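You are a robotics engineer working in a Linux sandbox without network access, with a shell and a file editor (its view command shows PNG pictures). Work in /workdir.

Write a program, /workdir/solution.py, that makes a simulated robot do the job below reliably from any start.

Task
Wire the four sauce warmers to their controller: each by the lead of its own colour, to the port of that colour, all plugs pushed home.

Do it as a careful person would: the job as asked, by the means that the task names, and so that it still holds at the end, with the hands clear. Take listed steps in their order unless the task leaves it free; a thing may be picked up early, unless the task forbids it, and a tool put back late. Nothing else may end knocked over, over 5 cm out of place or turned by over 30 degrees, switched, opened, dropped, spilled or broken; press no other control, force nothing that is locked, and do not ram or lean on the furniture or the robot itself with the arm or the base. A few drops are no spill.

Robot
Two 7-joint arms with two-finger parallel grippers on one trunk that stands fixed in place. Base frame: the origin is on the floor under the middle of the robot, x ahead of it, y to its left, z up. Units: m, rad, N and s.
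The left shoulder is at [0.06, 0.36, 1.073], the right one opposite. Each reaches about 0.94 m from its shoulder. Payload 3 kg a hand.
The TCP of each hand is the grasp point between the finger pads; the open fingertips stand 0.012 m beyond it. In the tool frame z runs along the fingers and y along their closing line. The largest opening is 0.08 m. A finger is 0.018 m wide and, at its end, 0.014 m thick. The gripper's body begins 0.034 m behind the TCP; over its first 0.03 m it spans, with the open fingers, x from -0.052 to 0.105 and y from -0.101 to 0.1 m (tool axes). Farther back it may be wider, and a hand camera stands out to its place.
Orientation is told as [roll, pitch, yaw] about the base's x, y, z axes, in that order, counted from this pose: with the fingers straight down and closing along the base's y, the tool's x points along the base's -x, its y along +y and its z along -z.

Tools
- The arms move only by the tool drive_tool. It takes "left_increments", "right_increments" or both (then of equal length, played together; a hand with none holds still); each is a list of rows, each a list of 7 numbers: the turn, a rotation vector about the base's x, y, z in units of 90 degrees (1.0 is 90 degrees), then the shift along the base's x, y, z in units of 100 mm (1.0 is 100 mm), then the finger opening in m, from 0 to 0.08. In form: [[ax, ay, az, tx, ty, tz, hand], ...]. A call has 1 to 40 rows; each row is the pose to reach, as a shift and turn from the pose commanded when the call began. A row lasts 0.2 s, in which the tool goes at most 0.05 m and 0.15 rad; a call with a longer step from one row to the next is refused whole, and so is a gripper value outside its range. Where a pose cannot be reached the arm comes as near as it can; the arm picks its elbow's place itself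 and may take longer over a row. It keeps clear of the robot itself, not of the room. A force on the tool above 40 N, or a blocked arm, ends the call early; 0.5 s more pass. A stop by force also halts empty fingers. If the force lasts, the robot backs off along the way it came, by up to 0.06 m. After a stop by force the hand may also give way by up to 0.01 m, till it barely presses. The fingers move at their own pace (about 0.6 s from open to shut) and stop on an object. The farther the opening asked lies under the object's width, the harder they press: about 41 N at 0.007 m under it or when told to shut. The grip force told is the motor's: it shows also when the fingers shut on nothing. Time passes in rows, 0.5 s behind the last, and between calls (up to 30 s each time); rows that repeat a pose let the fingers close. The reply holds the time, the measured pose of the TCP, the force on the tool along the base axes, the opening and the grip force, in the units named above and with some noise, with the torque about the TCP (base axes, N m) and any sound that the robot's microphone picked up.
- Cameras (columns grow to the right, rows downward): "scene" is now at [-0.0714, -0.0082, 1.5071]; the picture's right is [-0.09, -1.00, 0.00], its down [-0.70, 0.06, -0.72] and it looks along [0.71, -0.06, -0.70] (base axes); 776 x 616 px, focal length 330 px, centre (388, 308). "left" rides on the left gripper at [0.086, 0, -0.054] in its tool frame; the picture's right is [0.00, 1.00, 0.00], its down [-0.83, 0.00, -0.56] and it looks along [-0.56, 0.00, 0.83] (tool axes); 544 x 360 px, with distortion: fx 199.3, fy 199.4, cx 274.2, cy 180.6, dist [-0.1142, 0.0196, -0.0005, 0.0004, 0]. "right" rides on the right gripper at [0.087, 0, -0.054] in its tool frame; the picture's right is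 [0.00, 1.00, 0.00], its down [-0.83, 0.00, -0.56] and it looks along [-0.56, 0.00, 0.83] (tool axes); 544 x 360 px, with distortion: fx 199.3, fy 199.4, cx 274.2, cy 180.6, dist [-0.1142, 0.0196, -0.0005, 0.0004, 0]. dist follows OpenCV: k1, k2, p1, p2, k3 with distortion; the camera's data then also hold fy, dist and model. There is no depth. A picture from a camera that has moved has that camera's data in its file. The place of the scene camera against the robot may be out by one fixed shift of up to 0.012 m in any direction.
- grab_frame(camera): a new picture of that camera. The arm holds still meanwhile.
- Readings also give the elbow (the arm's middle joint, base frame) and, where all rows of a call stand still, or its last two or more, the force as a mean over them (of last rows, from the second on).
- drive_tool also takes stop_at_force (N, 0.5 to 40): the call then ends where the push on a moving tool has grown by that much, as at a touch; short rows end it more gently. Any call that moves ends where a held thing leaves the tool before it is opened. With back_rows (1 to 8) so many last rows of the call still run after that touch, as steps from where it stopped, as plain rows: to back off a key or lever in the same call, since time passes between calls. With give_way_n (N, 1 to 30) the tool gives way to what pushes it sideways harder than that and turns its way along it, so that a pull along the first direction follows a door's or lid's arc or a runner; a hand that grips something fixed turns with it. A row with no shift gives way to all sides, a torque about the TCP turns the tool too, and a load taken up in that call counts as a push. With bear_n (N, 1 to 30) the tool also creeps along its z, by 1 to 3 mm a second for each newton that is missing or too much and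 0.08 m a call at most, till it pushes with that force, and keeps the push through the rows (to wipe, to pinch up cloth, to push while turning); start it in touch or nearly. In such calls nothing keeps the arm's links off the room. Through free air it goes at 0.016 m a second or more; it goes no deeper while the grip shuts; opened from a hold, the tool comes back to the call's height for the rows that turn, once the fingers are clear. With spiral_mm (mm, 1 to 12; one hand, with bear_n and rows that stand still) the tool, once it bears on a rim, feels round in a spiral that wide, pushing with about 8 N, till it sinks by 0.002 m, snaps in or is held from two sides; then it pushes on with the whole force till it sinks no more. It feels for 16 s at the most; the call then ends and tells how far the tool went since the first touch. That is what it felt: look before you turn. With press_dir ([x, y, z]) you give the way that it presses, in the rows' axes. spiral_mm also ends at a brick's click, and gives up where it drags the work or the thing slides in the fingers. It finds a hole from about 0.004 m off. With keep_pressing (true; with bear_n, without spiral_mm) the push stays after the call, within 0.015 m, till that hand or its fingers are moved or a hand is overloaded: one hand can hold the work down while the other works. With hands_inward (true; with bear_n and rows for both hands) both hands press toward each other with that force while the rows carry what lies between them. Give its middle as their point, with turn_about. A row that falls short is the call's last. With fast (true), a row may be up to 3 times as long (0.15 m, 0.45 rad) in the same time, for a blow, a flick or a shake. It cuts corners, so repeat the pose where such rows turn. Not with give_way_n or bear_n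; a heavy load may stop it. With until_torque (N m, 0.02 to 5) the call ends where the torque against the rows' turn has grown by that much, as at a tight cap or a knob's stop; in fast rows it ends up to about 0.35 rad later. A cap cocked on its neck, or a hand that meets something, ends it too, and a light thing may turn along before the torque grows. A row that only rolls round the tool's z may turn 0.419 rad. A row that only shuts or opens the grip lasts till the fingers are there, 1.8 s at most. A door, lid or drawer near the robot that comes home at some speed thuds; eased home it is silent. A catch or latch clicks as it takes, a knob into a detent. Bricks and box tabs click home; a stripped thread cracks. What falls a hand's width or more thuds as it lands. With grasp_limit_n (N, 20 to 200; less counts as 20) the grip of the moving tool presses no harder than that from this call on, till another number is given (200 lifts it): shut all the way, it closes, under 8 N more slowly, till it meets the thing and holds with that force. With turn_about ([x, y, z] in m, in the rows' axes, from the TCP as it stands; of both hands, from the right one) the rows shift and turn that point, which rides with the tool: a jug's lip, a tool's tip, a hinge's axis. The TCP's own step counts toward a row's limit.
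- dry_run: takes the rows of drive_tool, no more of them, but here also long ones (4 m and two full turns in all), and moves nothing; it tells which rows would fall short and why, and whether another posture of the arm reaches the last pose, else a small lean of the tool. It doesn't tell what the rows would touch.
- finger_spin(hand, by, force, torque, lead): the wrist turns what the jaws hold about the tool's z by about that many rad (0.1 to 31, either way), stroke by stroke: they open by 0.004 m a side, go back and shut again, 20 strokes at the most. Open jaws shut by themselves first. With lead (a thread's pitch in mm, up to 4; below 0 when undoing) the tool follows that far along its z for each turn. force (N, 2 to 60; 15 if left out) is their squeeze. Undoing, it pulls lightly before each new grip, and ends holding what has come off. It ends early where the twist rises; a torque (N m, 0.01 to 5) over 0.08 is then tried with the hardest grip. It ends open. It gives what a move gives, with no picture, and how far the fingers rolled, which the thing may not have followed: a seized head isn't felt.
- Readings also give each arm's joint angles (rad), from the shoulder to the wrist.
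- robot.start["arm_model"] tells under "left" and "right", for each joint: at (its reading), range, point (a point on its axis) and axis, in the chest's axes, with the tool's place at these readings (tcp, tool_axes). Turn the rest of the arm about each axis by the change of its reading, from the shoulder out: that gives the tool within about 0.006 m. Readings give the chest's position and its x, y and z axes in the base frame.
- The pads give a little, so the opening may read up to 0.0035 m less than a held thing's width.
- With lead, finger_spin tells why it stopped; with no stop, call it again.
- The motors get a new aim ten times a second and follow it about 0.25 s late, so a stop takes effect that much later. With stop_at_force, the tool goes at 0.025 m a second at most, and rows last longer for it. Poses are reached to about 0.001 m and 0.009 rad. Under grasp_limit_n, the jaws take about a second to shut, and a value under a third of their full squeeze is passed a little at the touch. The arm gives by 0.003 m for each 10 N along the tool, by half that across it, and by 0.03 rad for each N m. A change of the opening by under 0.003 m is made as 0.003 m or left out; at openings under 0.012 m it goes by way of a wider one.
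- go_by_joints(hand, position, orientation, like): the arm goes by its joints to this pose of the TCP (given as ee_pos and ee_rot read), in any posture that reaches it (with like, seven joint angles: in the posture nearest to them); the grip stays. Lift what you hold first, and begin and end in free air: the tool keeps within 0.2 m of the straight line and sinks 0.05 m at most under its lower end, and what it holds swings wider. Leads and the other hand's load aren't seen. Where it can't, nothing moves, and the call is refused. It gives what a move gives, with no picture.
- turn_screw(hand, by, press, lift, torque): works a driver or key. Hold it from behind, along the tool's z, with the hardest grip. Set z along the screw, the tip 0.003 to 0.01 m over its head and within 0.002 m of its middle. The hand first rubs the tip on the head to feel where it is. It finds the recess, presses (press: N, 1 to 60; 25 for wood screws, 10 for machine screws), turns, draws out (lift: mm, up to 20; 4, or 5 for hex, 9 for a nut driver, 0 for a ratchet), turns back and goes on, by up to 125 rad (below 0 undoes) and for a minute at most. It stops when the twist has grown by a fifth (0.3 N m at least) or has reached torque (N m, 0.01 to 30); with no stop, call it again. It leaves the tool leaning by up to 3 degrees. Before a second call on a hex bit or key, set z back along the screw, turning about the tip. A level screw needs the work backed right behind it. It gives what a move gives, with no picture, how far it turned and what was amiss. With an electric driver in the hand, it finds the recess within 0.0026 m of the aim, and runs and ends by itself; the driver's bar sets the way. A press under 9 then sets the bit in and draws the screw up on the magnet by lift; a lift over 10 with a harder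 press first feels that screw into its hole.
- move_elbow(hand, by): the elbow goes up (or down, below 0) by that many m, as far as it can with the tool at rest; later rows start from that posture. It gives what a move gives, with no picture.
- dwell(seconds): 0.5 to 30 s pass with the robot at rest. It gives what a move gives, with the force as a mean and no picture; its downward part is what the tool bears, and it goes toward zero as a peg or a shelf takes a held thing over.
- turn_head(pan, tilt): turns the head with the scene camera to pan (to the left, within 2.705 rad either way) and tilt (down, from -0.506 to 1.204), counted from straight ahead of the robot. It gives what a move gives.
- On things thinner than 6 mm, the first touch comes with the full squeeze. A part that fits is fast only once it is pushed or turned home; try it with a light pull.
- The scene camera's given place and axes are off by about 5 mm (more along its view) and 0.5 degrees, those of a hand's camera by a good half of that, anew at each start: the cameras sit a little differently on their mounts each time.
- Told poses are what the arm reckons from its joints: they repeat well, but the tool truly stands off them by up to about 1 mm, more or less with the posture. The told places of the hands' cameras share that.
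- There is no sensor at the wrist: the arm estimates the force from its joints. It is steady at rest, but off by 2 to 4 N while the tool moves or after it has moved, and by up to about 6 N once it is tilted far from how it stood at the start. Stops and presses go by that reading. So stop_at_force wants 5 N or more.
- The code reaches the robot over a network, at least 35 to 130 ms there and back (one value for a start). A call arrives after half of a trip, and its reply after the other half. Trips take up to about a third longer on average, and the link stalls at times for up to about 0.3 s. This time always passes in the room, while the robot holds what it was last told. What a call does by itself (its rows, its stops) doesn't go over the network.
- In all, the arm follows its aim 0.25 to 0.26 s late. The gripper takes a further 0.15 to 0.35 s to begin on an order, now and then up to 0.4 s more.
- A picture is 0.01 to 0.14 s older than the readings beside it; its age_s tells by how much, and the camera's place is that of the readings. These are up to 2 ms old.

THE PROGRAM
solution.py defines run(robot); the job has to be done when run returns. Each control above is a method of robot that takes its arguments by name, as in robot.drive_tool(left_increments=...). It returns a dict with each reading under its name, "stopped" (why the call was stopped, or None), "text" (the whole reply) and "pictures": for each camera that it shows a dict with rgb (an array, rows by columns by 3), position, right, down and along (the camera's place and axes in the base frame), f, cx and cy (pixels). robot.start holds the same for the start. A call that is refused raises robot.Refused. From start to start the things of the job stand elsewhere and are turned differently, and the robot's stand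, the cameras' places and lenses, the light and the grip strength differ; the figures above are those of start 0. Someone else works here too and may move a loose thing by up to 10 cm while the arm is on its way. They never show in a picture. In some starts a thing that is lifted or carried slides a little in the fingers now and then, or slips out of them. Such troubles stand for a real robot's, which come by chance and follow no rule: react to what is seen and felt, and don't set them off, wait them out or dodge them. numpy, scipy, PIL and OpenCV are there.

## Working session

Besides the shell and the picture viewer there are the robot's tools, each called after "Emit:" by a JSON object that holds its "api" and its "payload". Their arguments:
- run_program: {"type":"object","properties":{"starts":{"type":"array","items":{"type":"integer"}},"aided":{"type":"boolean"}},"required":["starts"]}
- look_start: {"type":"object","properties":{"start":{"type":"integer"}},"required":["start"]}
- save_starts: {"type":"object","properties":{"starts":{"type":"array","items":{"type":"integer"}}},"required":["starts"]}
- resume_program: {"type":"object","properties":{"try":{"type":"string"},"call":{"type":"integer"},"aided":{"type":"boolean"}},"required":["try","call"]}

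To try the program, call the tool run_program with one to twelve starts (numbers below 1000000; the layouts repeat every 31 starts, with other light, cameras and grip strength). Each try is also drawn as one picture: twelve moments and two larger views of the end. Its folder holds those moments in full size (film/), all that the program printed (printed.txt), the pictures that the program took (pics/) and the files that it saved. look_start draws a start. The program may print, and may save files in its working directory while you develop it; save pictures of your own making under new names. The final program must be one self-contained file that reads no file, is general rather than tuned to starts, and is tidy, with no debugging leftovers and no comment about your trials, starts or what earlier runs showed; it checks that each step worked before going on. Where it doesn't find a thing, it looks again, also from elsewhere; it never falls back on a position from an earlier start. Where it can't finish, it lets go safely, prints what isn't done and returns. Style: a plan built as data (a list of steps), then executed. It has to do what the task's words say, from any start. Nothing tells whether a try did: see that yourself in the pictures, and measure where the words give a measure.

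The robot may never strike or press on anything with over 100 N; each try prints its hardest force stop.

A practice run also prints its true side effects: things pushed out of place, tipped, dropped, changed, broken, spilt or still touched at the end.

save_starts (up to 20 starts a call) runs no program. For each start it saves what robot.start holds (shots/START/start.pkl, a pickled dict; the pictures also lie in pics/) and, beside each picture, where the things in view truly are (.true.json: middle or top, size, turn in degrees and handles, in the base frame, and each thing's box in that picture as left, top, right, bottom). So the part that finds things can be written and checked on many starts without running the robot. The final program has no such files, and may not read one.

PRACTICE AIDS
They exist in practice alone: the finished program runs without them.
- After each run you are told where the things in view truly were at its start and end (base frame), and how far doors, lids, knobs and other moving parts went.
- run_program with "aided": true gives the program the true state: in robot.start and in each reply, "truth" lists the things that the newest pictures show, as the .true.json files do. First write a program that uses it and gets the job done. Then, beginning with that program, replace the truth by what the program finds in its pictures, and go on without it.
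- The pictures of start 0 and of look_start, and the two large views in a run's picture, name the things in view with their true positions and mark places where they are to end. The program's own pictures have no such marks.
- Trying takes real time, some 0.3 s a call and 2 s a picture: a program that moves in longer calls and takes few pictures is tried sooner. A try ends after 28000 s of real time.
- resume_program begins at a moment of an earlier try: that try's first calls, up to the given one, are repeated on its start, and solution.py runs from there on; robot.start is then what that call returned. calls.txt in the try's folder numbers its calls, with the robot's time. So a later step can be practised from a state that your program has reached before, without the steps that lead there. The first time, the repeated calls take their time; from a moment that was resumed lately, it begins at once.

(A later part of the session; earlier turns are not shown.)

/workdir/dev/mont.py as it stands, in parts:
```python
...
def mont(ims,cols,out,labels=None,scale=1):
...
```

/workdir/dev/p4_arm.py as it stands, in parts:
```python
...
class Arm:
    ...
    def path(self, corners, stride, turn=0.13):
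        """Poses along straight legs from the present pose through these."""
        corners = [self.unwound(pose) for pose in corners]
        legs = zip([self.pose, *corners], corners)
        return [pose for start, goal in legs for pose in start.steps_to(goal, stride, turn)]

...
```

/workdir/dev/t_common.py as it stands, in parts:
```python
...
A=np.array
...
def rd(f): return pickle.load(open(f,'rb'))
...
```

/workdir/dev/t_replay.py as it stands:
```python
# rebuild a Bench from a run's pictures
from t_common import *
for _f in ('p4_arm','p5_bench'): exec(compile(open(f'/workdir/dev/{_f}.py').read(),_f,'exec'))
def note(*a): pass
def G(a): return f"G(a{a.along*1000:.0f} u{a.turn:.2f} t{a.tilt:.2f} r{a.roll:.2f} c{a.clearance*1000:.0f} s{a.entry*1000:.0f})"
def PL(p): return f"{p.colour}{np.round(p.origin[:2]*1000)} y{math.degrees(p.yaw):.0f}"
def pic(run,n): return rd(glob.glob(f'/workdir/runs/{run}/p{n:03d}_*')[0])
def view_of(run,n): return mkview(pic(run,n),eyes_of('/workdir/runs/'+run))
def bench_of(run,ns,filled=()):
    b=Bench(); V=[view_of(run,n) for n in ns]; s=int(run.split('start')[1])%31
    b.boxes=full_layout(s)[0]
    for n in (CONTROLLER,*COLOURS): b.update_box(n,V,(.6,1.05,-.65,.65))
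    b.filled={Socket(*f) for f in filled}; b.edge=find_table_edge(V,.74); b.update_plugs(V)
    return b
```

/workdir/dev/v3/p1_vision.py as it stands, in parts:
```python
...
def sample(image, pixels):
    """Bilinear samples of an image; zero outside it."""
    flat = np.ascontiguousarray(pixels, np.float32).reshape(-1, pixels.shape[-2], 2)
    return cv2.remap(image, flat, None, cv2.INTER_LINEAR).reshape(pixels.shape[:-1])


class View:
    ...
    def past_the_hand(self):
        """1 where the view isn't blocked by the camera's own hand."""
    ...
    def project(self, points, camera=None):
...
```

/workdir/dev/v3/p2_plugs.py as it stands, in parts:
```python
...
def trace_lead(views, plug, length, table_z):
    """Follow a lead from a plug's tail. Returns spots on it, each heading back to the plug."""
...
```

```bash
cd /workdir/dev && cat p1_vision.py
```

```text
# ---------------------------------------------------------------- cameras

def picture_frame(picture):
    axes = np.column_stack([picture[key] for key in ("right", "down", "along")])
    return frame(Rotation.from_matrix(axes).as_matrix(), picture["position"])


class Eye:
    """What is known of one hand camera: its place on the tool and its colour cast."""

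    def __init__(self, readings, hand):
        camera = picture_frame(readings["pictures"][hand])
        self.told_mount = np.linalg.inv(told_tool(readings, hand)) @ camera
        self.mount = self.told_mount
        self.cast = np.zeros(2)


def sample(image, pixels):
    """Bilinear samples of an image; zero outside it."""
    flat = np.ascontiguousarray(pixels, np.float32).reshape(-1, pixels.shape[-2], 2)
    return cv2.remap(image, flat, None, cv2.INTER_LINEAR).reshape(pixels.shape[:-1])


class View:
    """One picture of a hand camera, with maps of what each pixel shows."""

    def __init__(self, picture, eye, opening):
        self.picture, self.eye, self.opening = picture, eye, opening
        self.tool = picture_frame(picture) @ np.linalg.inv(eye.told_mount)
        self.camera = self.tool @ eye.mount
        rgb = cv2.GaussianBlur(picture["rgb"].astype(np.float32), (0, 0), 0.6)
        logs = np.log(rgb + 5.0)
        self.chroma = logs[..., :2] - logs[..., 1:]
        self.maps = {"light": np.log(rgb.mean(2) + 10.0)}
        for colour in COLOURS:
            self.maps[colour] = self.likeness(colour, WOOD * (0.4 if colour == "blue" else 1.0), 0.25, 0.75)
            self.maps[colour + " lead"] = self.likeness(colour, WOOD, 0.15, 0.45)
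        self.maps["any"] = np.max([self.maps[colour] for colour in COLOURS], axis=0)
        self.clear = self.past_the_hand()

    def likeness(self, colour, plain, least, full):
        """How much each pixel is of this colour rather than of the plain one, 0 to 1."""
        way = COLOURS[colour] - plain
        off = self.chroma - (self.eye.cast + plain).astype(np.float32)
        along = off @ way / (way @ way)
        across = np.abs(off @ [way[1], -way[0]]) / (way @ way)
        pure = ramp(across / np.maximum(along, 0.3), 0.9, 0.55)
        return (ramp(along, least, full) * pure).astype(np.float32)

    def past_the_hand(self):
        """1 where the view isn't blocked by the camera's own hand."""
        clear = np.ones(self.chroma.shape[:2], np.float32)
        half = self.opening / 2
        for side in (1, -1):
            pad = grid([-0.0095, 0.0095], side * (half + np.array([0.0, 0.0135])), [-0.008, 0.0095])
            root = grid([-0.011, 0.011], side * (half + np.array([0.008, 0.028])), [-0.026, -0.04])
            neck = grid([-0.010, 0.010], side * (half + np.array([0.005, 0.0145])), [-0.007])
            for part in (pad, np.vstack([neck, root])):
                self.blank(clear, carry(self.tool, part))
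        rim = self.project(carry(self.tool, grid([0.016], np.linspace(-0.11, 0.11, 23), [-0.030])))
        width, height = clear.shape[::-1]
        body = np.vstack([[0, rim[0, 1]], rim, [width, rim[-1, 1]], [width, height], [0, height]])
        cv2.fillPoly(clear, [np.round(body).astype(np.int32)], 0.0)
        return clear

    def blank(self, mask, corners):
        """Zero a mask where a convex solid covers the picture."""
        corners = corners[(corners - self.camera[:3, 3]) @ self.camera[:3, 2] > 0.02]
        if len(corners) > 2:
            halfway = (corners[:, None] + corners).reshape(-1, 3) / 2
            pixels = np.clip(self.project(halfway), -2000, 2000).astype(np.float32)
            cv2.fillConvexPoly(mask, np.round(cv2.convexHull(pixels)).astype(np.int32), 0.0)

    def without(self, solids):
        """The same view with these convex solids masked out."""
        view = copy.copy(self)
        view.clear = self.clear.copy()
        for corners in solids:
            self.blank(view.clear, corners)
        return view

    def seen_from(self, tool):
        """The same view, as if the tool had stood in this frame."""
        view = copy.copy(self)
        view.tool, view.camera = tool, tool @ self.eye.mount
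        return view

    def project(self, points, camera=None):
        camera = self.camera if camera is None else camera
        local = (np.asarray(points) - camera[:3, 3]) @ camera[:3, :3]
        depth = np.maximum(local[..., 2], 1e-3)
        x, y = np.clip(local[..., 0] / depth, -4, 4), np.clip(local[..., 1] / depth, -4, 4)
        k1, k2, p1, p2, k3 = self.picture.get("dist", np.zeros(5))
        r2 = x * x + y * y
        radial = 1 + r2 * (k1 + r2 * (k2 + r2 * k3))
        u = x * radial + 2 * p1 * x * y + p2 * (r2 + 2 * x * x)
        v = y * radial + 2 * p2 * x * y + p1 * (r2 + 2 * y * y)
        fx, fy = self.picture["f"], self.picture.get("fy", self.picture["f"])
        return np.stack([fx * u + self.picture["cx"], fy * v + self.picture["cy"]], -1)

    def look_up(self, name, points):
        """A map's values at points in space, and whether the points are in view."""
        pixels = self.project(points)
        return sample(self.maps[name], pixels), sample(self.clear, pixels) > 0.99


def measure_cast(view, table_z):
    """The camera's colour cast, from the table top right ahead of it."""
    x, y = view.camera[:2, 3]
    patch = grid(x + np.linspace(0.06, 0.17, 23), y + np.linspace(-0.2, 0.2, 41), [table_z])
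    pixels = view.project(patch)
    chroma = [np.median(sample(np.ascontiguousarray(view.chroma[..., k]), pixels)) for k in (0, 1)]
    return np.clip(np.array(chroma) - WOOD, -0.12, 0.12)


# ---------------------------------------------------------------- fitting edges

@dataclass
class Edges:
    """Points on the edges of a model; each map rises in the direction `rise`."""
    points: list = field(default_factory=list)
    along: list = field(default_factory=list)
    rise: list = field(default_factory=list)
    maps: list = field(default_factory=list)

    def add(self, point, along, rise, name):
        self.points.append(point)
        self.along.append(along)
        self.rise.append(rise)
        self.maps.append(name)

    def line(self, start, end, rise, name, count):
        start, end = np.array(start), np.array(end)
        for point in np.linspace(start, end, count):
            self.add(point, (end - start) / np.linalg.norm(end - start), rise, name)


def trace_edges(view, edges, place, reach, camera=None, masked=True):
    """Where the picture shows each edge point: pixel, normal, and whether it was found."""
    points = np.array(edges.points)
    pixels = view.project(carry(place, points), camera)
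    along = view.project(carry(place, points + 1e-4 * np.array(edges.along)), camera) - pixels
    rise = view.project(carry(place, points + 1e-4 * np.array(edges.rise)), camera) - pixels
    normal = along[:, ::-1] * [1, -1] / (np.linalg.norm(along, axis=1, keepdims=True) + 1e-9)
    normal *= np.sign((normal * rise).sum(1, keepdims=True))
    steps = np.arange(-reach - 1, reach + 1.01, 0.5)
    track = pixels[:, None] + steps[:, None] * normal[:, None]
    profile = np.zeros(track.shape[:2])
    for name in set(edges.maps):
        mine = np.array(edges.maps) == name
        profile[mine] = sample(view.maps[name], track[mine])
    slope = profile[:, 4:] - profile[:, :-4]
    steps = steps[2:-2]
    best = np.argmax(slope * (1 - 0.3 * (steps / reach) ** 2), axis=1)
    peak = slope[np.arange(len(best)), best]
    near = np.abs(steps - steps[best][:, None]) <= 2
    weight = np.clip(slope - 0.5 * peak[:, None], 0, None) * near + 1e-9 * near
    shift = (weight * steps).sum(1) / weight.sum(1)
    found = peak > 0.15
    if masked:
        beside = pixels[:, None] + np.array([-2, 0, 2])[:, None] * normal[:, None]
        visible = sample(view.clear, beside).min(1) > 0.99
    else:
        visible = np.ones(len(points), bool)
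    return pixels + shift[:, None] * normal, normal, found & visible, visible


def place_of(state):
    """The frame of a thing from its position, yaw and upward pitch."""
    return frame(turned("ZY", [state[3], -state[4]]), state[:3])


def fit_edges(views, model, start, doubt, reaches, expected, masked=True):
    """Move a thing till the edges of its model lie on those in the views.

    The state is position, yaw and pitch; doubt tells how far each may stray. Two more
    numbers take up how far light and colour bleed over an edge. Returns the state and
    the share of the visible edge points (at least of those expected) that agree.
    """
    start, doubt = np.array([*start, 0.0, 0.0]), np.array([*doubt, 0.3, 0.4])

    def misfit(state, traced):
        errors, place = [(state - start) / doubt], place_of(state)
        for view, points, is_light, (pixels, normal, found, _) in traced:
            off = ((view.project(carry(place, points)) - pixels) * normal).sum(1)
            errors.append((off + np.where(is_light, state[5], state[6]))[found] / 0.6)
        return np.concatenate(errors)

    def soften(squares, scale):
        ratio = np.where(np.arange(len(squares)) < len(start), 0.0, squares / scale)
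        cost = np.where(ratio > 0, scale * np.log1p(ratio), squares)
        return np.array([cost, 1 / (1 + ratio), 0 * squares])

    state = start
    for reach in reaches:
        place, traced = place_of(state), []
        for view in views:
            edges = model(view, place)
            traced.append((view, np.array(edges.points), np.array(edges.maps) == "light",
                           trace_edges(view, edges, place, reach, masked=masked)))
        state = least_squares(misfit, state, args=(traced,), max_nfev=25,
                              loss=lambda squares: soften(squares, max(1, reach / 2) ** 2),
                              x_scale=[0.001, 0.001, 0.001, 0.02, 0.02, 0.3, 0.3]).x
    visible = sum(trace[3].sum() for *_, trace in traced)
    agreeing = np.sum(np.abs(misfit(state, traced)[len(start):]) < 1.7)
    return state[:5], agreeing / max(visible, expected)


def pad_edges(opening):
    """The tip and the outer edge of the black finger pads, in the tool frame."""
    edges = Edges()
    x, tip, outer = 0.0088, 0.0087, 0.0091
    for side in (1, -1):
        y = side * (opening / 2 + np.array([0.0025, outer - 0.0015, outer]))
        edges.line((x, y[0], tip), (x, y[1], tip), (0, 0, 1), "light", 6)
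        edges.line((x, y[2], -0.004), (x, y[2], tip - 0.002), (0, side, 0), "light", 8)
    return edges


def find_pad_shift(view, edges, part):
    """The shift in pixels that best lays one pad's edges on the picture."""
    points = np.array(edges.points)[part]
    inner, outer = (view.project(carry(view.tool, points + step * np.array(edges.rise)[part]))
                    for step in (-0.0009, 0.0009))
    shifts = grid(np.arange(-26, 27), np.arange(-26, 27))
    light = view.maps["light"]
    dark = sample(light, inner + shifts[:, None])
    step = np.minimum(sample(light, outer + shifts[:, None]) - dark, 0.6)
    score = np.minimum(step[:, :6].mean(1), step[:, 6:].mean(1)) + 0.5 * step.mean(1)
    return shifts[np.argmax(score - 0.3 * dark.mean(1))]


def calibrate_mount(views):
    """The camera's true place on the tool, from its own pads; None if they don't fit."""
    told = views[0].eye.told_mount

    def mount(change):
        return frame(Rotation.from_rotvec(change[3:]).as_matrix() @ told[:3, :3], told[:3, 3] + change[:3])

    def misfit(change, targets):
        errors = [change / ([0.008] * 3 + [0.008] * 3)]
        for view, edges, (pixels, normal, found, _) in zip(views, models, targets):
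            seen = view.project(edges.points, mount(change))
            errors.append(((seen - pixels) * normal).sum(1)[found] / 0.5)
        return np.concatenate(errors)

    models = [pad_edges(view.opening) for view in views]
    targets = []
    for view, edges in zip(views, models):
        _, normal, _, everywhere = trace_edges(view, edges, view.tool, 3, masked=False)
        pixels = view.project(carry(view.tool, edges.points))
        for part in (slice(0, 14), slice(14, 28)):
            pixels[part] += find_pad_shift(view, edges, part)
        targets.append((pixels, normal, everywhere, everywhere))
    change = np.zeros(6)
    for reach in (4, 3, 3):
        change = least_squares(misfit, change, args=(targets,), loss="soft_l1", x_scale=0.001).x
        targets = [trace_edges(view, edges, view.tool, reach, view.tool @ mount(change), False)
                   for view, edges in zip(views, models)]
    change = least_squares(misfit, change, args=(targets,), loss="cauchy", x_scale=0.001).x
    agreeing = np.sum(np.abs(misfit(change, targets)[6:]) < 1.6) / (28 * len(views))
    return mount(change) if agreeing > 0.75 and np.abs(change[:3]).max() < 0.012 else None


# ---------------------------------------------------------------- searching the table

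def match_on_table(views, groups, score, area, step, yaws, table_z):
    """Slide a pattern over the table at several turns.

    groups is a list of (map name, points); score turns the groups' mean values into
    one number. Returns the best score and its yaw for each place, and the places.
    """
    margin = int(max(np.linalg.norm(points[:, :2], axis=1).max() for _, points in groups) / step) + 2
    xs = np.arange(area[0] - margin * step, area[1] + margin * step, step)
    ys = np.arange(area[2] - margin * step, area[3] + margin * step, step)
    plane = np.stack(np.meshgrid(xs, ys, [table_z], indexing="ij"), -1)[:, :, 0]
    rows, columns = len(xs) - 2 * margin, len(ys) - 2 * margin
    layers = {}
    for name, points in groups:
        for z in set(points[:, 2]):
            if (name, z) not in layers:
                layers[name, z] = [view.look_up(name, plane + z * UP) for view in views]
    for key, seen in layers.items():
        layers[key] = [np.dstack([value * visible, visible]).astype(np.float32) for value, visible in seen]
    best, best_yaw = np.full((rows, columns), -1.0), np.zeros((rows, columns))
    for yaw, index in itertools.product(yaws, range(len(views))):
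        means, shown = [], 1.0
        for name, points in groups:
            cells = np.round(points @ turned("z", yaw).T / step).astype(int) + margin
            total = np.zeros((rows, columns, 2), np.float32)
            for (i, j, _), z in zip(cells, points[:, 2]):
                total += layers[name, z][index][i:i + rows, j:j + columns]
            means.append(total[..., 0] / np.maximum(total[..., 1], 1))
            shown = np.minimum(shown, total[..., 1] / len(points))
        value = score(*means) * ramp(shown, 0.15, 0.6)
        better = value > best
        best[better], best_yaw[better] = value[better], yaw
    return best, best_yaw, plane[margin:-margin, margin:-margin]


def peaks(best, best_yaw, places, spacing, least, count):
    """The strongest separate matches as (score, place, yaw)."""
    best, found = best.copy(), []
    while len(found) < count and best.max() > least:
        cell = np.unravel_index(np.argmax(best), best.shape)
        found.append((best[cell], places[cell].copy(), best_yaw[cell]))
        best[np.linalg.norm(places - places[cell], axis=2) < spacing] = -1
    return found


def around(point, radius):
    return point[0] - radius, point[0] + radius, point[1] - radius, point[1] + radius


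# ---------------------------------------------------------------- boxes

@dataclass
class Box:
    """A warmer or the controller. Its origin is on the front face, level with the sockets;
    x points into the box, y to the left."""
    colours: tuple              # of its sockets, from left to right
    origin: np.ndarray
    yaw: float

    @property
    def is_warmer(self):
        return len(self.colours) == 1

    @property
    def place(self):
        return frame(turned("z", self.yaw), self.origin)

    def offsets(self):
        count = len(self.colours)
        return PORT_PITCH * ((count - 1) / 2 - np.arange(count))

    def socket(self, colour):
        return self.origin + leftward(self.yaw) * self.offsets()[self.colours.index(colour)]

    def edges(self):
        edges = Edges()
        if self.is_warmer:
            plate, top, bottom, label, counts = 0.0165, 0.0095, -0.0159, 0.0558, (8, 18)
        else:
            plate, top, bottom, label, counts = 0.095, 0.0115, -0.0255, 0.0205, (30, 6)
        inner = plate - 0.003
        edges.line((0, -inner, bottom), (0, inner, bottom), (0, 0, 1), "light", counts[0])
        if self.is_warmer:
            edges.line((0, -inner, top), (0, inner, top), (0, 0, -1), "light", counts[0])
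        for side in (1, -1):
            edges.line((0, side * plate, bottom + 0.003), (0, side * plate, top - 0.003),
                       (0, -side, 0), "light", 8)
        for colour, y in zip(self.colours, self.offsets()):
            for z, rise in ((0.0114 if self.is_warmer else 0.0122, 1), (0.0253, -1)):
                edges.line((0, y - label + 0.003, z), (0, y + label - 0.003, z), (0, 0, rise), colour, counts[1])
            for side in (1, -1):
                edges.line((0, y + side * label, 0.015), (0, y + side * label, 0.023), (0, -side, 0), colour, 4)
            for angle in np.arange(12) * math.pi / 6:
                out = np.array([0, math.cos(angle), math.sin(angle)])
                edges.add([0, y, 0] + 0.003 * out, np.cross([1, 0, 0], out), out, "light")
        return edges


def face_points(ys, zs):
    return grid([0.0], ys, SOCKET_HEIGHT + np.array(zs))


def warmer_pattern(colour):
    """A coloured band on the front and the top, over a light plate in a dark face."""
    band = face_points([-0.05, -0.042, -0.034, 0.034, 0.042, 0.05], [0.019])
    top = grid([0.012], [-0.05, -0.042, 0.042, 0.05], [BASE_HEIGHT])
    groups = [(colour, np.vstack([band, top])),
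              (colour, face_points([-0.045, -0.03, 0.03, 0.045], [0.004, -0.012])),
              ("light", face_points([-0.011, -0.007, 0.007, 0.011], [0.004, -0.003, -0.011])),
              ("light", np.vstack([face_points([-0.024, 0.024, 0.04], [0.004, -0.003, -0.011]),
                                   face_points([-0.01, 0.0, 0.01], [-0.023])]))]

    def score(on_label, off_label, on_plate, off_plate):
        label, plate = on_label - off_label, (on_plate - off_plate) / 0.9
        return np.minimum(label, plate) + 0.2 * (label + np.minimum(plate, 1.2))

    return groups, score


def controller_pattern():
    """A row of labels of all four colours, with no colour round it."""
    ports = PORT_PITCH * (np.arange(4) - 1.5)
    ys = np.concatenate([ports - 0.016, ports + 0.016])
    row = np.vstack([face_points(ys, [0.017]), grid([0.008, 0.02], ys, [BASE_HEIGHT])])
    beside = np.vstack([face_points(ys, [0.006]), grid([0.032], ys, [BASE_HEIGHT]),
                        grid([0.008, 0.02], [-0.096, 0.096], [BASE_HEIGHT])])

    def score(off_row, *on_row):
        return np.sum(on_row, axis=0) * ramp(np.min(on_row, axis=0), 0.0, 0.06) - off_row

    return [("any", beside)] + [(colour, row) for colour in COLOURS], score


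def read_port_colours(views, box):
    """The order of the colours over the controller's ports, from left to right."""
    strength = {}
    for port, colour in itertools.product(range(4), COLOURS):
        label = grid([0.0], PORT_PITCH * (1.5 - port) + np.linspace(-0.016, 0.016, 9), [0.015, 0.019, 0.023])
        seen = [view.look_up(colour, carry(box.place, label)) for view in views]
        strength[port, colour] = sum((value * visible).sum() for value, visible in seen)
    return max(itertools.permutations(COLOURS),
               key=lambda order: sum(strength[pair] for pair in enumerate(order)))


def fit_box(views, box, reaches=(4, 3, 2), height_doubt=0.003):
    """Refine a box on the edges of its front. Returns it and the share of edges that agree."""
    edges = box.edges()
    state, agreeing = fit_edges(views, lambda view, place: edges, [*box.origin, box.yaw, 0.0],
                                [0.02, 0.02, height_doubt, 0.15, 1e-4], reaches, 40)
    return Box(box.colours, state[:3], state[3]), agreeing


def find_boxes(views, name, area, table_z):
    """What looks like the controller or the warmer of a colour in an area, the surest first."""
    groups, score = controller_pattern() if name == CONTROLLER else warmer_pattern(name)
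    matches = match_on_table(views, groups, score, area, 0.003, np.radians(np.arange(-49, 50, 7)), table_z)
    fits = []
    for _, place, yaw in peaks(*matches, 0.008, 0.25, 4):
        box = Box((name,), place + SOCKET_HEIGHT * UP, yaw)
        if name == CONTROLLER:
            box.colours = read_port_colours(views, box)
        fits.append(fit_box(views, box, (5, 3, 2), 0.001))
    return [box for box, agreeing in sorted(fits, key=lambda fit: -fit[1]) if agreeing > 0.4]
```

```bash
cd /workdir/dev && cat t_held_data.py seq.py notes.sh mont.py; ls /workdir/runs
```

```text
# collect held-plug pictures with truth
from t_common import *
import re,os
out=[]
for run in sorted(glob.glob('/workdir/runs/01[2-9]_start*')+glob.glob('/workdir/runs/0[2-9]*_start*')):
    fs=sorted(glob.glob(run+'/p[0-9]*.pkl'))
    if len(fs)<7: continue
    s=int(run.split('start')[1])
    D=[rd(f) for f in fs[:12]]
    eyes={}
    for h in HANDS:
        mine=[d for d in D if d['cam']==h]
        e=Eye({**mine[0],'pictures':{h:mine[0]['pictures'][h]}},h); eyes[h]=e
        m=calibrate_mount([mkview(d,eyes) for d in mine[:2]])
        if m is not None: e.mount=m
        e.cast=measure_cast(mkview(mine[2],eyes),.74)
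    pickle.dump({h:(e.told_mount,e.mount,e.cast) for h,e in eyes.items()},open(run+'/eyes.pkl','wb'))
    for f in fs:
        d=rd(f); h=d['cam']
        if h=='scene' or not .0105<d[h+'_opening']<.0135 or not d.get('truth'): continue
        tool=told_tool(d,h)
        P=[t for t in d['truth'] if 'plug' in t['name'] and np.linalg.norm(A(t['centre'])-tool[:3,3])<.02]
        if P: out.append((f,P[0]))
pickle.dump(out,open('held.pkl','wb')); print(len(out))
# python3 seq.py rundir [first last N] : top views of each survey
from t_common import *
import re,os
def tops(run,lo=0,hi=9999,N=12,res=.0021):
    fs=[f for f in sorted(glob.glob('/workdir/runs/'+run+'/p[0-9]*.pkl')) if lo<=int(re.findall(r'/p(\d+)',f)[0])<=hi]
    X,Y=np.meshgrid(np.arange(.88,.44,-res),np.arange(.5,-.5,-res),indexing='ij'); P=np.dstack([X,Y,0*X+.744])
    cur={}; out=[]; lab=[]; last=None
    for f in fs:
        d=rd(f); h=d['cam']
        if h=='scene': continue
        pos=d[h+'_ee_pos']
        if abs(pos[2]-.98)>.015 or abs(d[h+'_ee_rot'][1])>.1 or abs(pos[1])>.25: continue
        v=View.__new__(View); v.picture=d['pictures'][h]; v.camera=picture_frame(v.picture)
        uv=v.project(P).astype(np.float32); cur[h]=cv2.remap(v.picture['rgb'],uv[...,0],uv[...,1],cv2.INTER_CUBIC)
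        if len(cur)==2:
            im=np.where((Y>0)[...,None],cur['left'],cur['right']); cur={}
            small=cv2.GaussianBlur(im[50:200].astype(np.float32),(0,0),1.5); small=small[...,0]-small[...,2]+abs(small[...,0]-small[...,1])
            if last is None or np.mean(abs(small-last)>25)>.004: out.append((255*(im/255.)**.8).astype(np.uint8)); lab.append(run[4:]+' '+os.path.basename(f)[:4]); last=small
            if len(out)>=N: break
    return out,lab
if __name__=='__main__':
    O=[];L=[]
    for a in sys.argv[1:]:
        p=a.split(':'); o,l=tops(p[0],*map(int,p[1:])); O+=o; L+=l
    mont(O,4,'/workdir/dev/a.png',L)
#!/bin/bash
# notes.sh run [regex-to-drop]
grep -v "^  #" /workdir/runs/$1/log.txt | grep -v "^   " | grep -Ev "^(box|carry|hover|hold|probe|slip|STEP (cal|surv|feel)|table${2:+|$2})" | sed -E 's/ 747\.[0-9]\]/]/g; s/ p-?[0-9]+\.[0-9]//g; s/\.[0-9] / /g; s/\.[0-9]\]/]/g; s/  +/ /g; s/\[ /[/g' | cut -c1-190
import sys,pickle,cv2,numpy as np
def mont(ims,cols,out,labels=None,scale=1):
    h=max(i.shape[0] for i in ims); w=max(i.shape[1] for i in ims); L=[]
    for k,i in enumerate(ims):
        c=np.zeros((h,w,3),np.uint8); c[:i.shape[0],:i.shape[1]]=i
        if scale!=1: c=cv2.resize(c,None,fx=scale,fy=scale,interpolation=cv2.INTER_CUBIC if scale>1 else cv2.INTER_AREA)
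        if labels: cv2.putText(c,str(labels[k]),(3,14),0,.45,(255,255,255),1)
        L.append(c)
    while len(L)%cols: L.append(L[0]*0)
    cv2.imwrite(out,np.vstack([np.hstack(L[i:i+cols]) for i in range(0,len(L),cols)])[...,::-1])
if __name__=='__main__':
    cols=int(sys.argv[1]); sc=float(sys.argv[2]); ims=[]
    for f in sys.argv[3:]:
        d=pickle.load(open(f,'rb')); im=d['pictures'][d['cam']]['rgb']
        ims.append(im[::-1,::-1] if d['cam']!='scene' else cv2.resize(im,(454,360)))
    mont(ims,cols,'/workdir/dev/a.png',[f.split('/')[-1] for f in sys.argv[3:]],sc)
002_start1
004_start2
005_start2
006_start2
007_start2
008_start2
009_start0
009_start1
009_start10
009_start13
009_start17
009_start20
009_start23
009_start28
009_start29
009_start3
009_start5
009_start7
010_start2
011_start15
011_start25
011_start6
011_start9
012_start0
012_start2
012_start20
012_start3
013_start0
013_start1
013_start10
013_start2
013_start20
013_start3
013_start4
013_start5
013_start7
013_start8
014_start11
014_start12
014_start14
014_start16
014_start18
014_start19
014_start21
014_start22
014_start24
014_start26
014_start4
014_start8
015_start0
015_start1
015_start12
015_start16
015_start17
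015_start2
015_start20
015_start26
015_start3
015_start5
015_start8
015_start9
016_start0
016_start17
016_start5
016_start9
017_start17
018_start17
019_start3
019_start5
019_start7
019_start9
```

```bash
cd /workdir/dev && time python3 t_held_data.py && cat > t_trace.py <<'EOF'
# trace all leads from start surveys
from t_replay import *
import os
runs={}
for r in sorted(glob.glob('/workdir/runs/01[3-9]_start*')):
    s=int(r.split('start')[1])
    if os.path.exists(r+'/eyes.pkl') and not r.split('/')[-1].startswith(('017','018')): runs[s]=r.split('/')[-1]
if __name__=='__main__':
    for s,r in sorted(runs.items()):
        fs=sorted(glob.glob(f'/workdir/runs/{r}/p0*.pkl'))[:12]
        print(s,r,[ (f.split('/')[-1][1:4],rd(f)['cam'][0],np.round(A(rd(f)[rd(f)['cam']+'_ee_pos'])[:2]*100).astype(int).tolist()) for f in fs[6:10]])
EOF
python3 t_trace.py
```

```text
012_start0 0.547 0.557 0.16 0.08
012_start2 0.5 0.5 0.16 0.07
012_start2 0.5 0.5 0.16 0.08
012_start20 0.5 0.5 0.13 0.07
012_start3 0.552 0.552 0.13 0.05
014_start12 0.5 0.5 0.13 0.07Traceback (most recent call last):
  File "/workdir/dev/t_held_data.py", line 13, in <module>
    e=Eye({**mine[0],'pictures':{h:mine[0]['pictures'][h]}},h); eyes[h]=e
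             ~~~~^^^
IndexError: list index out of range

real	0m20.285s
user	0m11.558s
sys	0m4.007s
```

```bash
cd /workdir/dev && ls; grep -n "print" p*.py t_common.py t_held_data.py | head; ls /workdir/runs/016_start17 | head -20; ls /workdir/runs/017_start17 | head; ls /workdir/runs/018_start17 | head
```

```text
a.png
b.png
base.py
build.sh
e1.py
e2.py
e3.py
e4.py
e5.py
e6.py
e_over.py
e_push.py
geo.py
held.pkl
layouts.pkl
ls_truth.py
m0.png
m1.png
m2.png
m3.png
mk.sh
mont.py
mounts.pkl
notes.sh
p0_head.py
p1_vision.py
p2_plugs.py
p3_space.py
p4_arm.py
p5_bench.py
p6_job.py
seq.py
t1.py
t2.py
t3.py
t4.py
t5.py
t6.py
t7.py
t8.py
t_bench.py
t_common.py
t_held_data.py
t_held_show.py
t_hold.py
t_layouts.py
t_push.py
t_replay.py
t_seat.py
t_slip.py
t_stat.py
t_tmp.py
t_trace.py
top.py
v1
v2
v3
x_log.py
x_tail.py
p3_space.py:106:def footprint(box):
p5_bench.py:105:                     if all(distance_from_box(other, footprint(box)).min() > 0 for other in neighbours)]
p5_bench.py:108:        elif found and np.linalg.norm(footprint(found[0])[:5] - footprint(known)[:5], axis=1).max() > tolerance:
p6_job.py:511:            print("Trouble:", trouble)
p6_job.py:520:    print("home:", len(job.bench.home))
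t_common.py:7:np.set_printoptions(precision=1,suppress=True,linewidth=200)
t_common.py:18:        if m is None: print('cal failed',s,h)
t_held_data.py:24:pickle.dump(out,open('held.pkl','wb')); print(len(out))
calls.txt
eyes.pkl
film
film.png
log.txt
p001__left.pkl
p002__left.pkl
p003__left.pkl
p004__right.pkl
p005__right.pkl
p006__right.pkl
p007__left.pkl
p008__right.pkl
p009__left.pkl
p010__right.pkl
p011__right.pkl
p012__right.pkl
p013__right.pkl
p014__right.pkl
p015__right.pkl
calls.txt
film
film.png
log.txt
p001__right.pkl
p002__right.pkl
p003__right.pkl
p004__right.pkl
p005__right.pkl
p006__right.pkl
calls.txt
film
film.png
log.txt
p001__right.pkl
p002__right.pkl
p003__right.pkl
p004__right.pkl
p005__right.pkl
pics
```

```bash
cd /workdir/dev && sed -i "s/    if len(fs)<7: continue/    if len(fs)<7 or os.path.exists(run+'\/eyes.pkl') or len({f[-9:] for f in fs[:8]})<2: continue/; s/pickle.dump(out,open('held.pkl','wb'))/pickle.dump(out,open('held_new.pkl','wb'))/" t_held_data.py && python3 t_held_data.py && python3 t_trace.py
```

```text
53
012_start0 0.547 0.557 0.13 0.06
012_start2 0.5 0.5 0.12 0.07
012_start2 0.5 0.5 0.12 0.06
012_start20 0.5 0.5 0.12 0.06
012_start3 0.552 0.552 0.12 0.04
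014_start12 0.5 0.5 0.12 0.06
```

```bash
cd /workdir/dev && cat > t_runs.py <<'EOF'
from t_replay import *
import os
RUNS={}
for r in sorted(glob.glob('/workdir/runs/01[3-9]_start*')):
    s=int(r.split('start')[1])
    if os.path.exists(r+'/eyes.pkl'): RUNS[s]=r.split('/')[-1]
if __name__=='__main__':
    for s,r in sorted(RUNS.items()):
        fs=sorted(glob.glob(f'/workdir/runs/{r}/p0*.pkl'))[:12]
        print(s,r,*[ f.split('/')[-1][1:4]+rd(f)['cam'][0]+str(np.round(A(rd(f)[rd(f)['cam']+'_ee_pos'])[:2]*100).astype(int)) for f in fs[6:10]])
EOF
python3 t_runs.py
```

```text
0 016_start0 007r[ 60 -20] 008l[60 20] 009r[ 60 -20] 010l[60 20]
1 015_start1 007r[ 60 -20] 008r[ 60 -20] 009r[ 60 -20] 010l[60 20]
2 015_start2 007l[60 20] 008r[ 60 -20] 009l[60 20] 010r[ 60 -20]
3 019_start3 007r[ 60 -20] 008l[60 20] 009r[ 60 -20] 010l[60 20]
4 014_start4 007l[60 20] 008r[ 60 -20] 009l[62 40] 010r[ 62 -40]
5 019_start5 007r[ 60 -20] 008l[60 20] 009l[60 20] 010r[ 60 -20]
7 019_start7 007r[ 62 -40] 008r[ 60 -20] 009r[ 60 -20] 010l[60 20]
8 015_start8 007r[ 60 -20] 008l[60 20] 009l[62 40] 010r[ 62 -40]
9 019_start9 007r[ 60 -20] 008l[60 20] 009l[60 20] 010r[ 60 -20]
10 013_start10 007r[ 55 -29] 008r[ 60 -20] 009r[ 60 -20] 010l[60 20]
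11 014_start11 007l[60 20] 008r[ 60 -20] 009l[62 40] 010r[ 62 -40]
12 015_start12 007r[ 60 -20] 008l[60 20] 009l[60 20] 010r[ 60 -20]
14 014_start14 007l[60 20] 008r[ 60 -20] 009l[62 40] 010r[ 62 -40]
16 015_start16 007r[ 60 -20] 008l[60 20] 009l[60 20] 010r[ 60 -20]
17 016_start17 007l[60 20] 008r[ 60 -20] 009l[60 20] 010r[ 60 -20]
18 014_start18 007l[60 20] 008r[ 60 -20] 009l[62 40] 010r[ 62 -40]
19 014_start19 007l[60 20] 008r[ 60 -20] 009l[62 40] 010r[ 62 -40]
20 015_start20 007r[ 60 -20] 008l[60 20] 009l[60 20] 010r[ 60 -20]
21 014_start21 007l[60 20] 008r[ 60 -20] 009l[62 40] 010r[ 62 -40]
22 014_start22 007l[60 20] 008r[ 60 -20] 009l[62 40] 010r[ 62 -40]
24 014_start24 007l[60 20] 008r[ 60 -20] 009l[62 40] 010r[ 62 -40]
26 015_start26 007l[60 20] 008r[ 60 -20] 009l[60 20] 010r[ 60 -20]
```

```bash
cd /workdir/dev && cat > t_top.py <<'EOF'
from t_runs import *
def survey_nums(r):
    out={}
    for n in range(7,16):
        try: d=pic(r,n)
        except IndexError: break
        h=d['cam']; p=d[h+'_ee_pos']
        if abs(abs(p[1])-.2)<.01 and abs(p[0]-.6)<.01 and abs(d[h+'_ee_rot'][1])<.1 and h not in out: out[h]=n
        if len(out)==2: break
    return list(out.values())
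def top(V,res=.0016,x=(.84,.46),y=(.62,-.62)):
    X,Y=np.meshgrid(np.arange(x[0],x[1],-res),np.arange(y[0],y[1],-res),indexing='ij'); P=np.dstack([X,Y,0*X+.744])
    im=np.zeros(X.shape+(3,),np.uint8); best=np.full(X.shape,9.)
    for v in V:
        uv=v.project(P).astype(np.float32); d=np.linalg.norm(P-v.camera[:3,3],axis=2)+5*(sample(v.past_the_hand(),uv)<.9)
        w=cv2.remap(v.picture['rgb'],uv[...,0],uv[...,1],cv2.INTER_CUBIC); m=d<best; im[m]=w[m]; best[m]=d[m]
    px=lambda p:(int(round((y[0]-p[1])/res)),int(round((x[0]-p[0])/res)))
    return np.ascontiguousarray((255*(im/255.)**.8).astype(np.uint8)),px
if __name__=='__main__':
    O=[];L=[]
    for s in map(int,sys.argv[1:]):
        r=RUNS[s]; b=bench_of(r,survey_nums(r)); im,px=top(b.views)
        txt=[]
        for p in b.loose:
            sp=trace_lead(b.views,p,.3,.74); txt.append(p.colour[0]+str(len(sp)))
            if p.colour in ('red','yellow') or 1:
                for q in sp[::3]: cv2.circle(im,px(q.origin),1,(255,255,255),-1)
                if sp: cv2.circle(im,px(sp[-1].origin),4,BGR[p.colour],1)
        O.append(im); L.append(f'{s} '+' '.join(txt))
    mont(O,2,'a.png',L)
EOF
python3 t_top.py 0 2 3 7 9 12 14 17 18 20
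```

```text
(no output)
```

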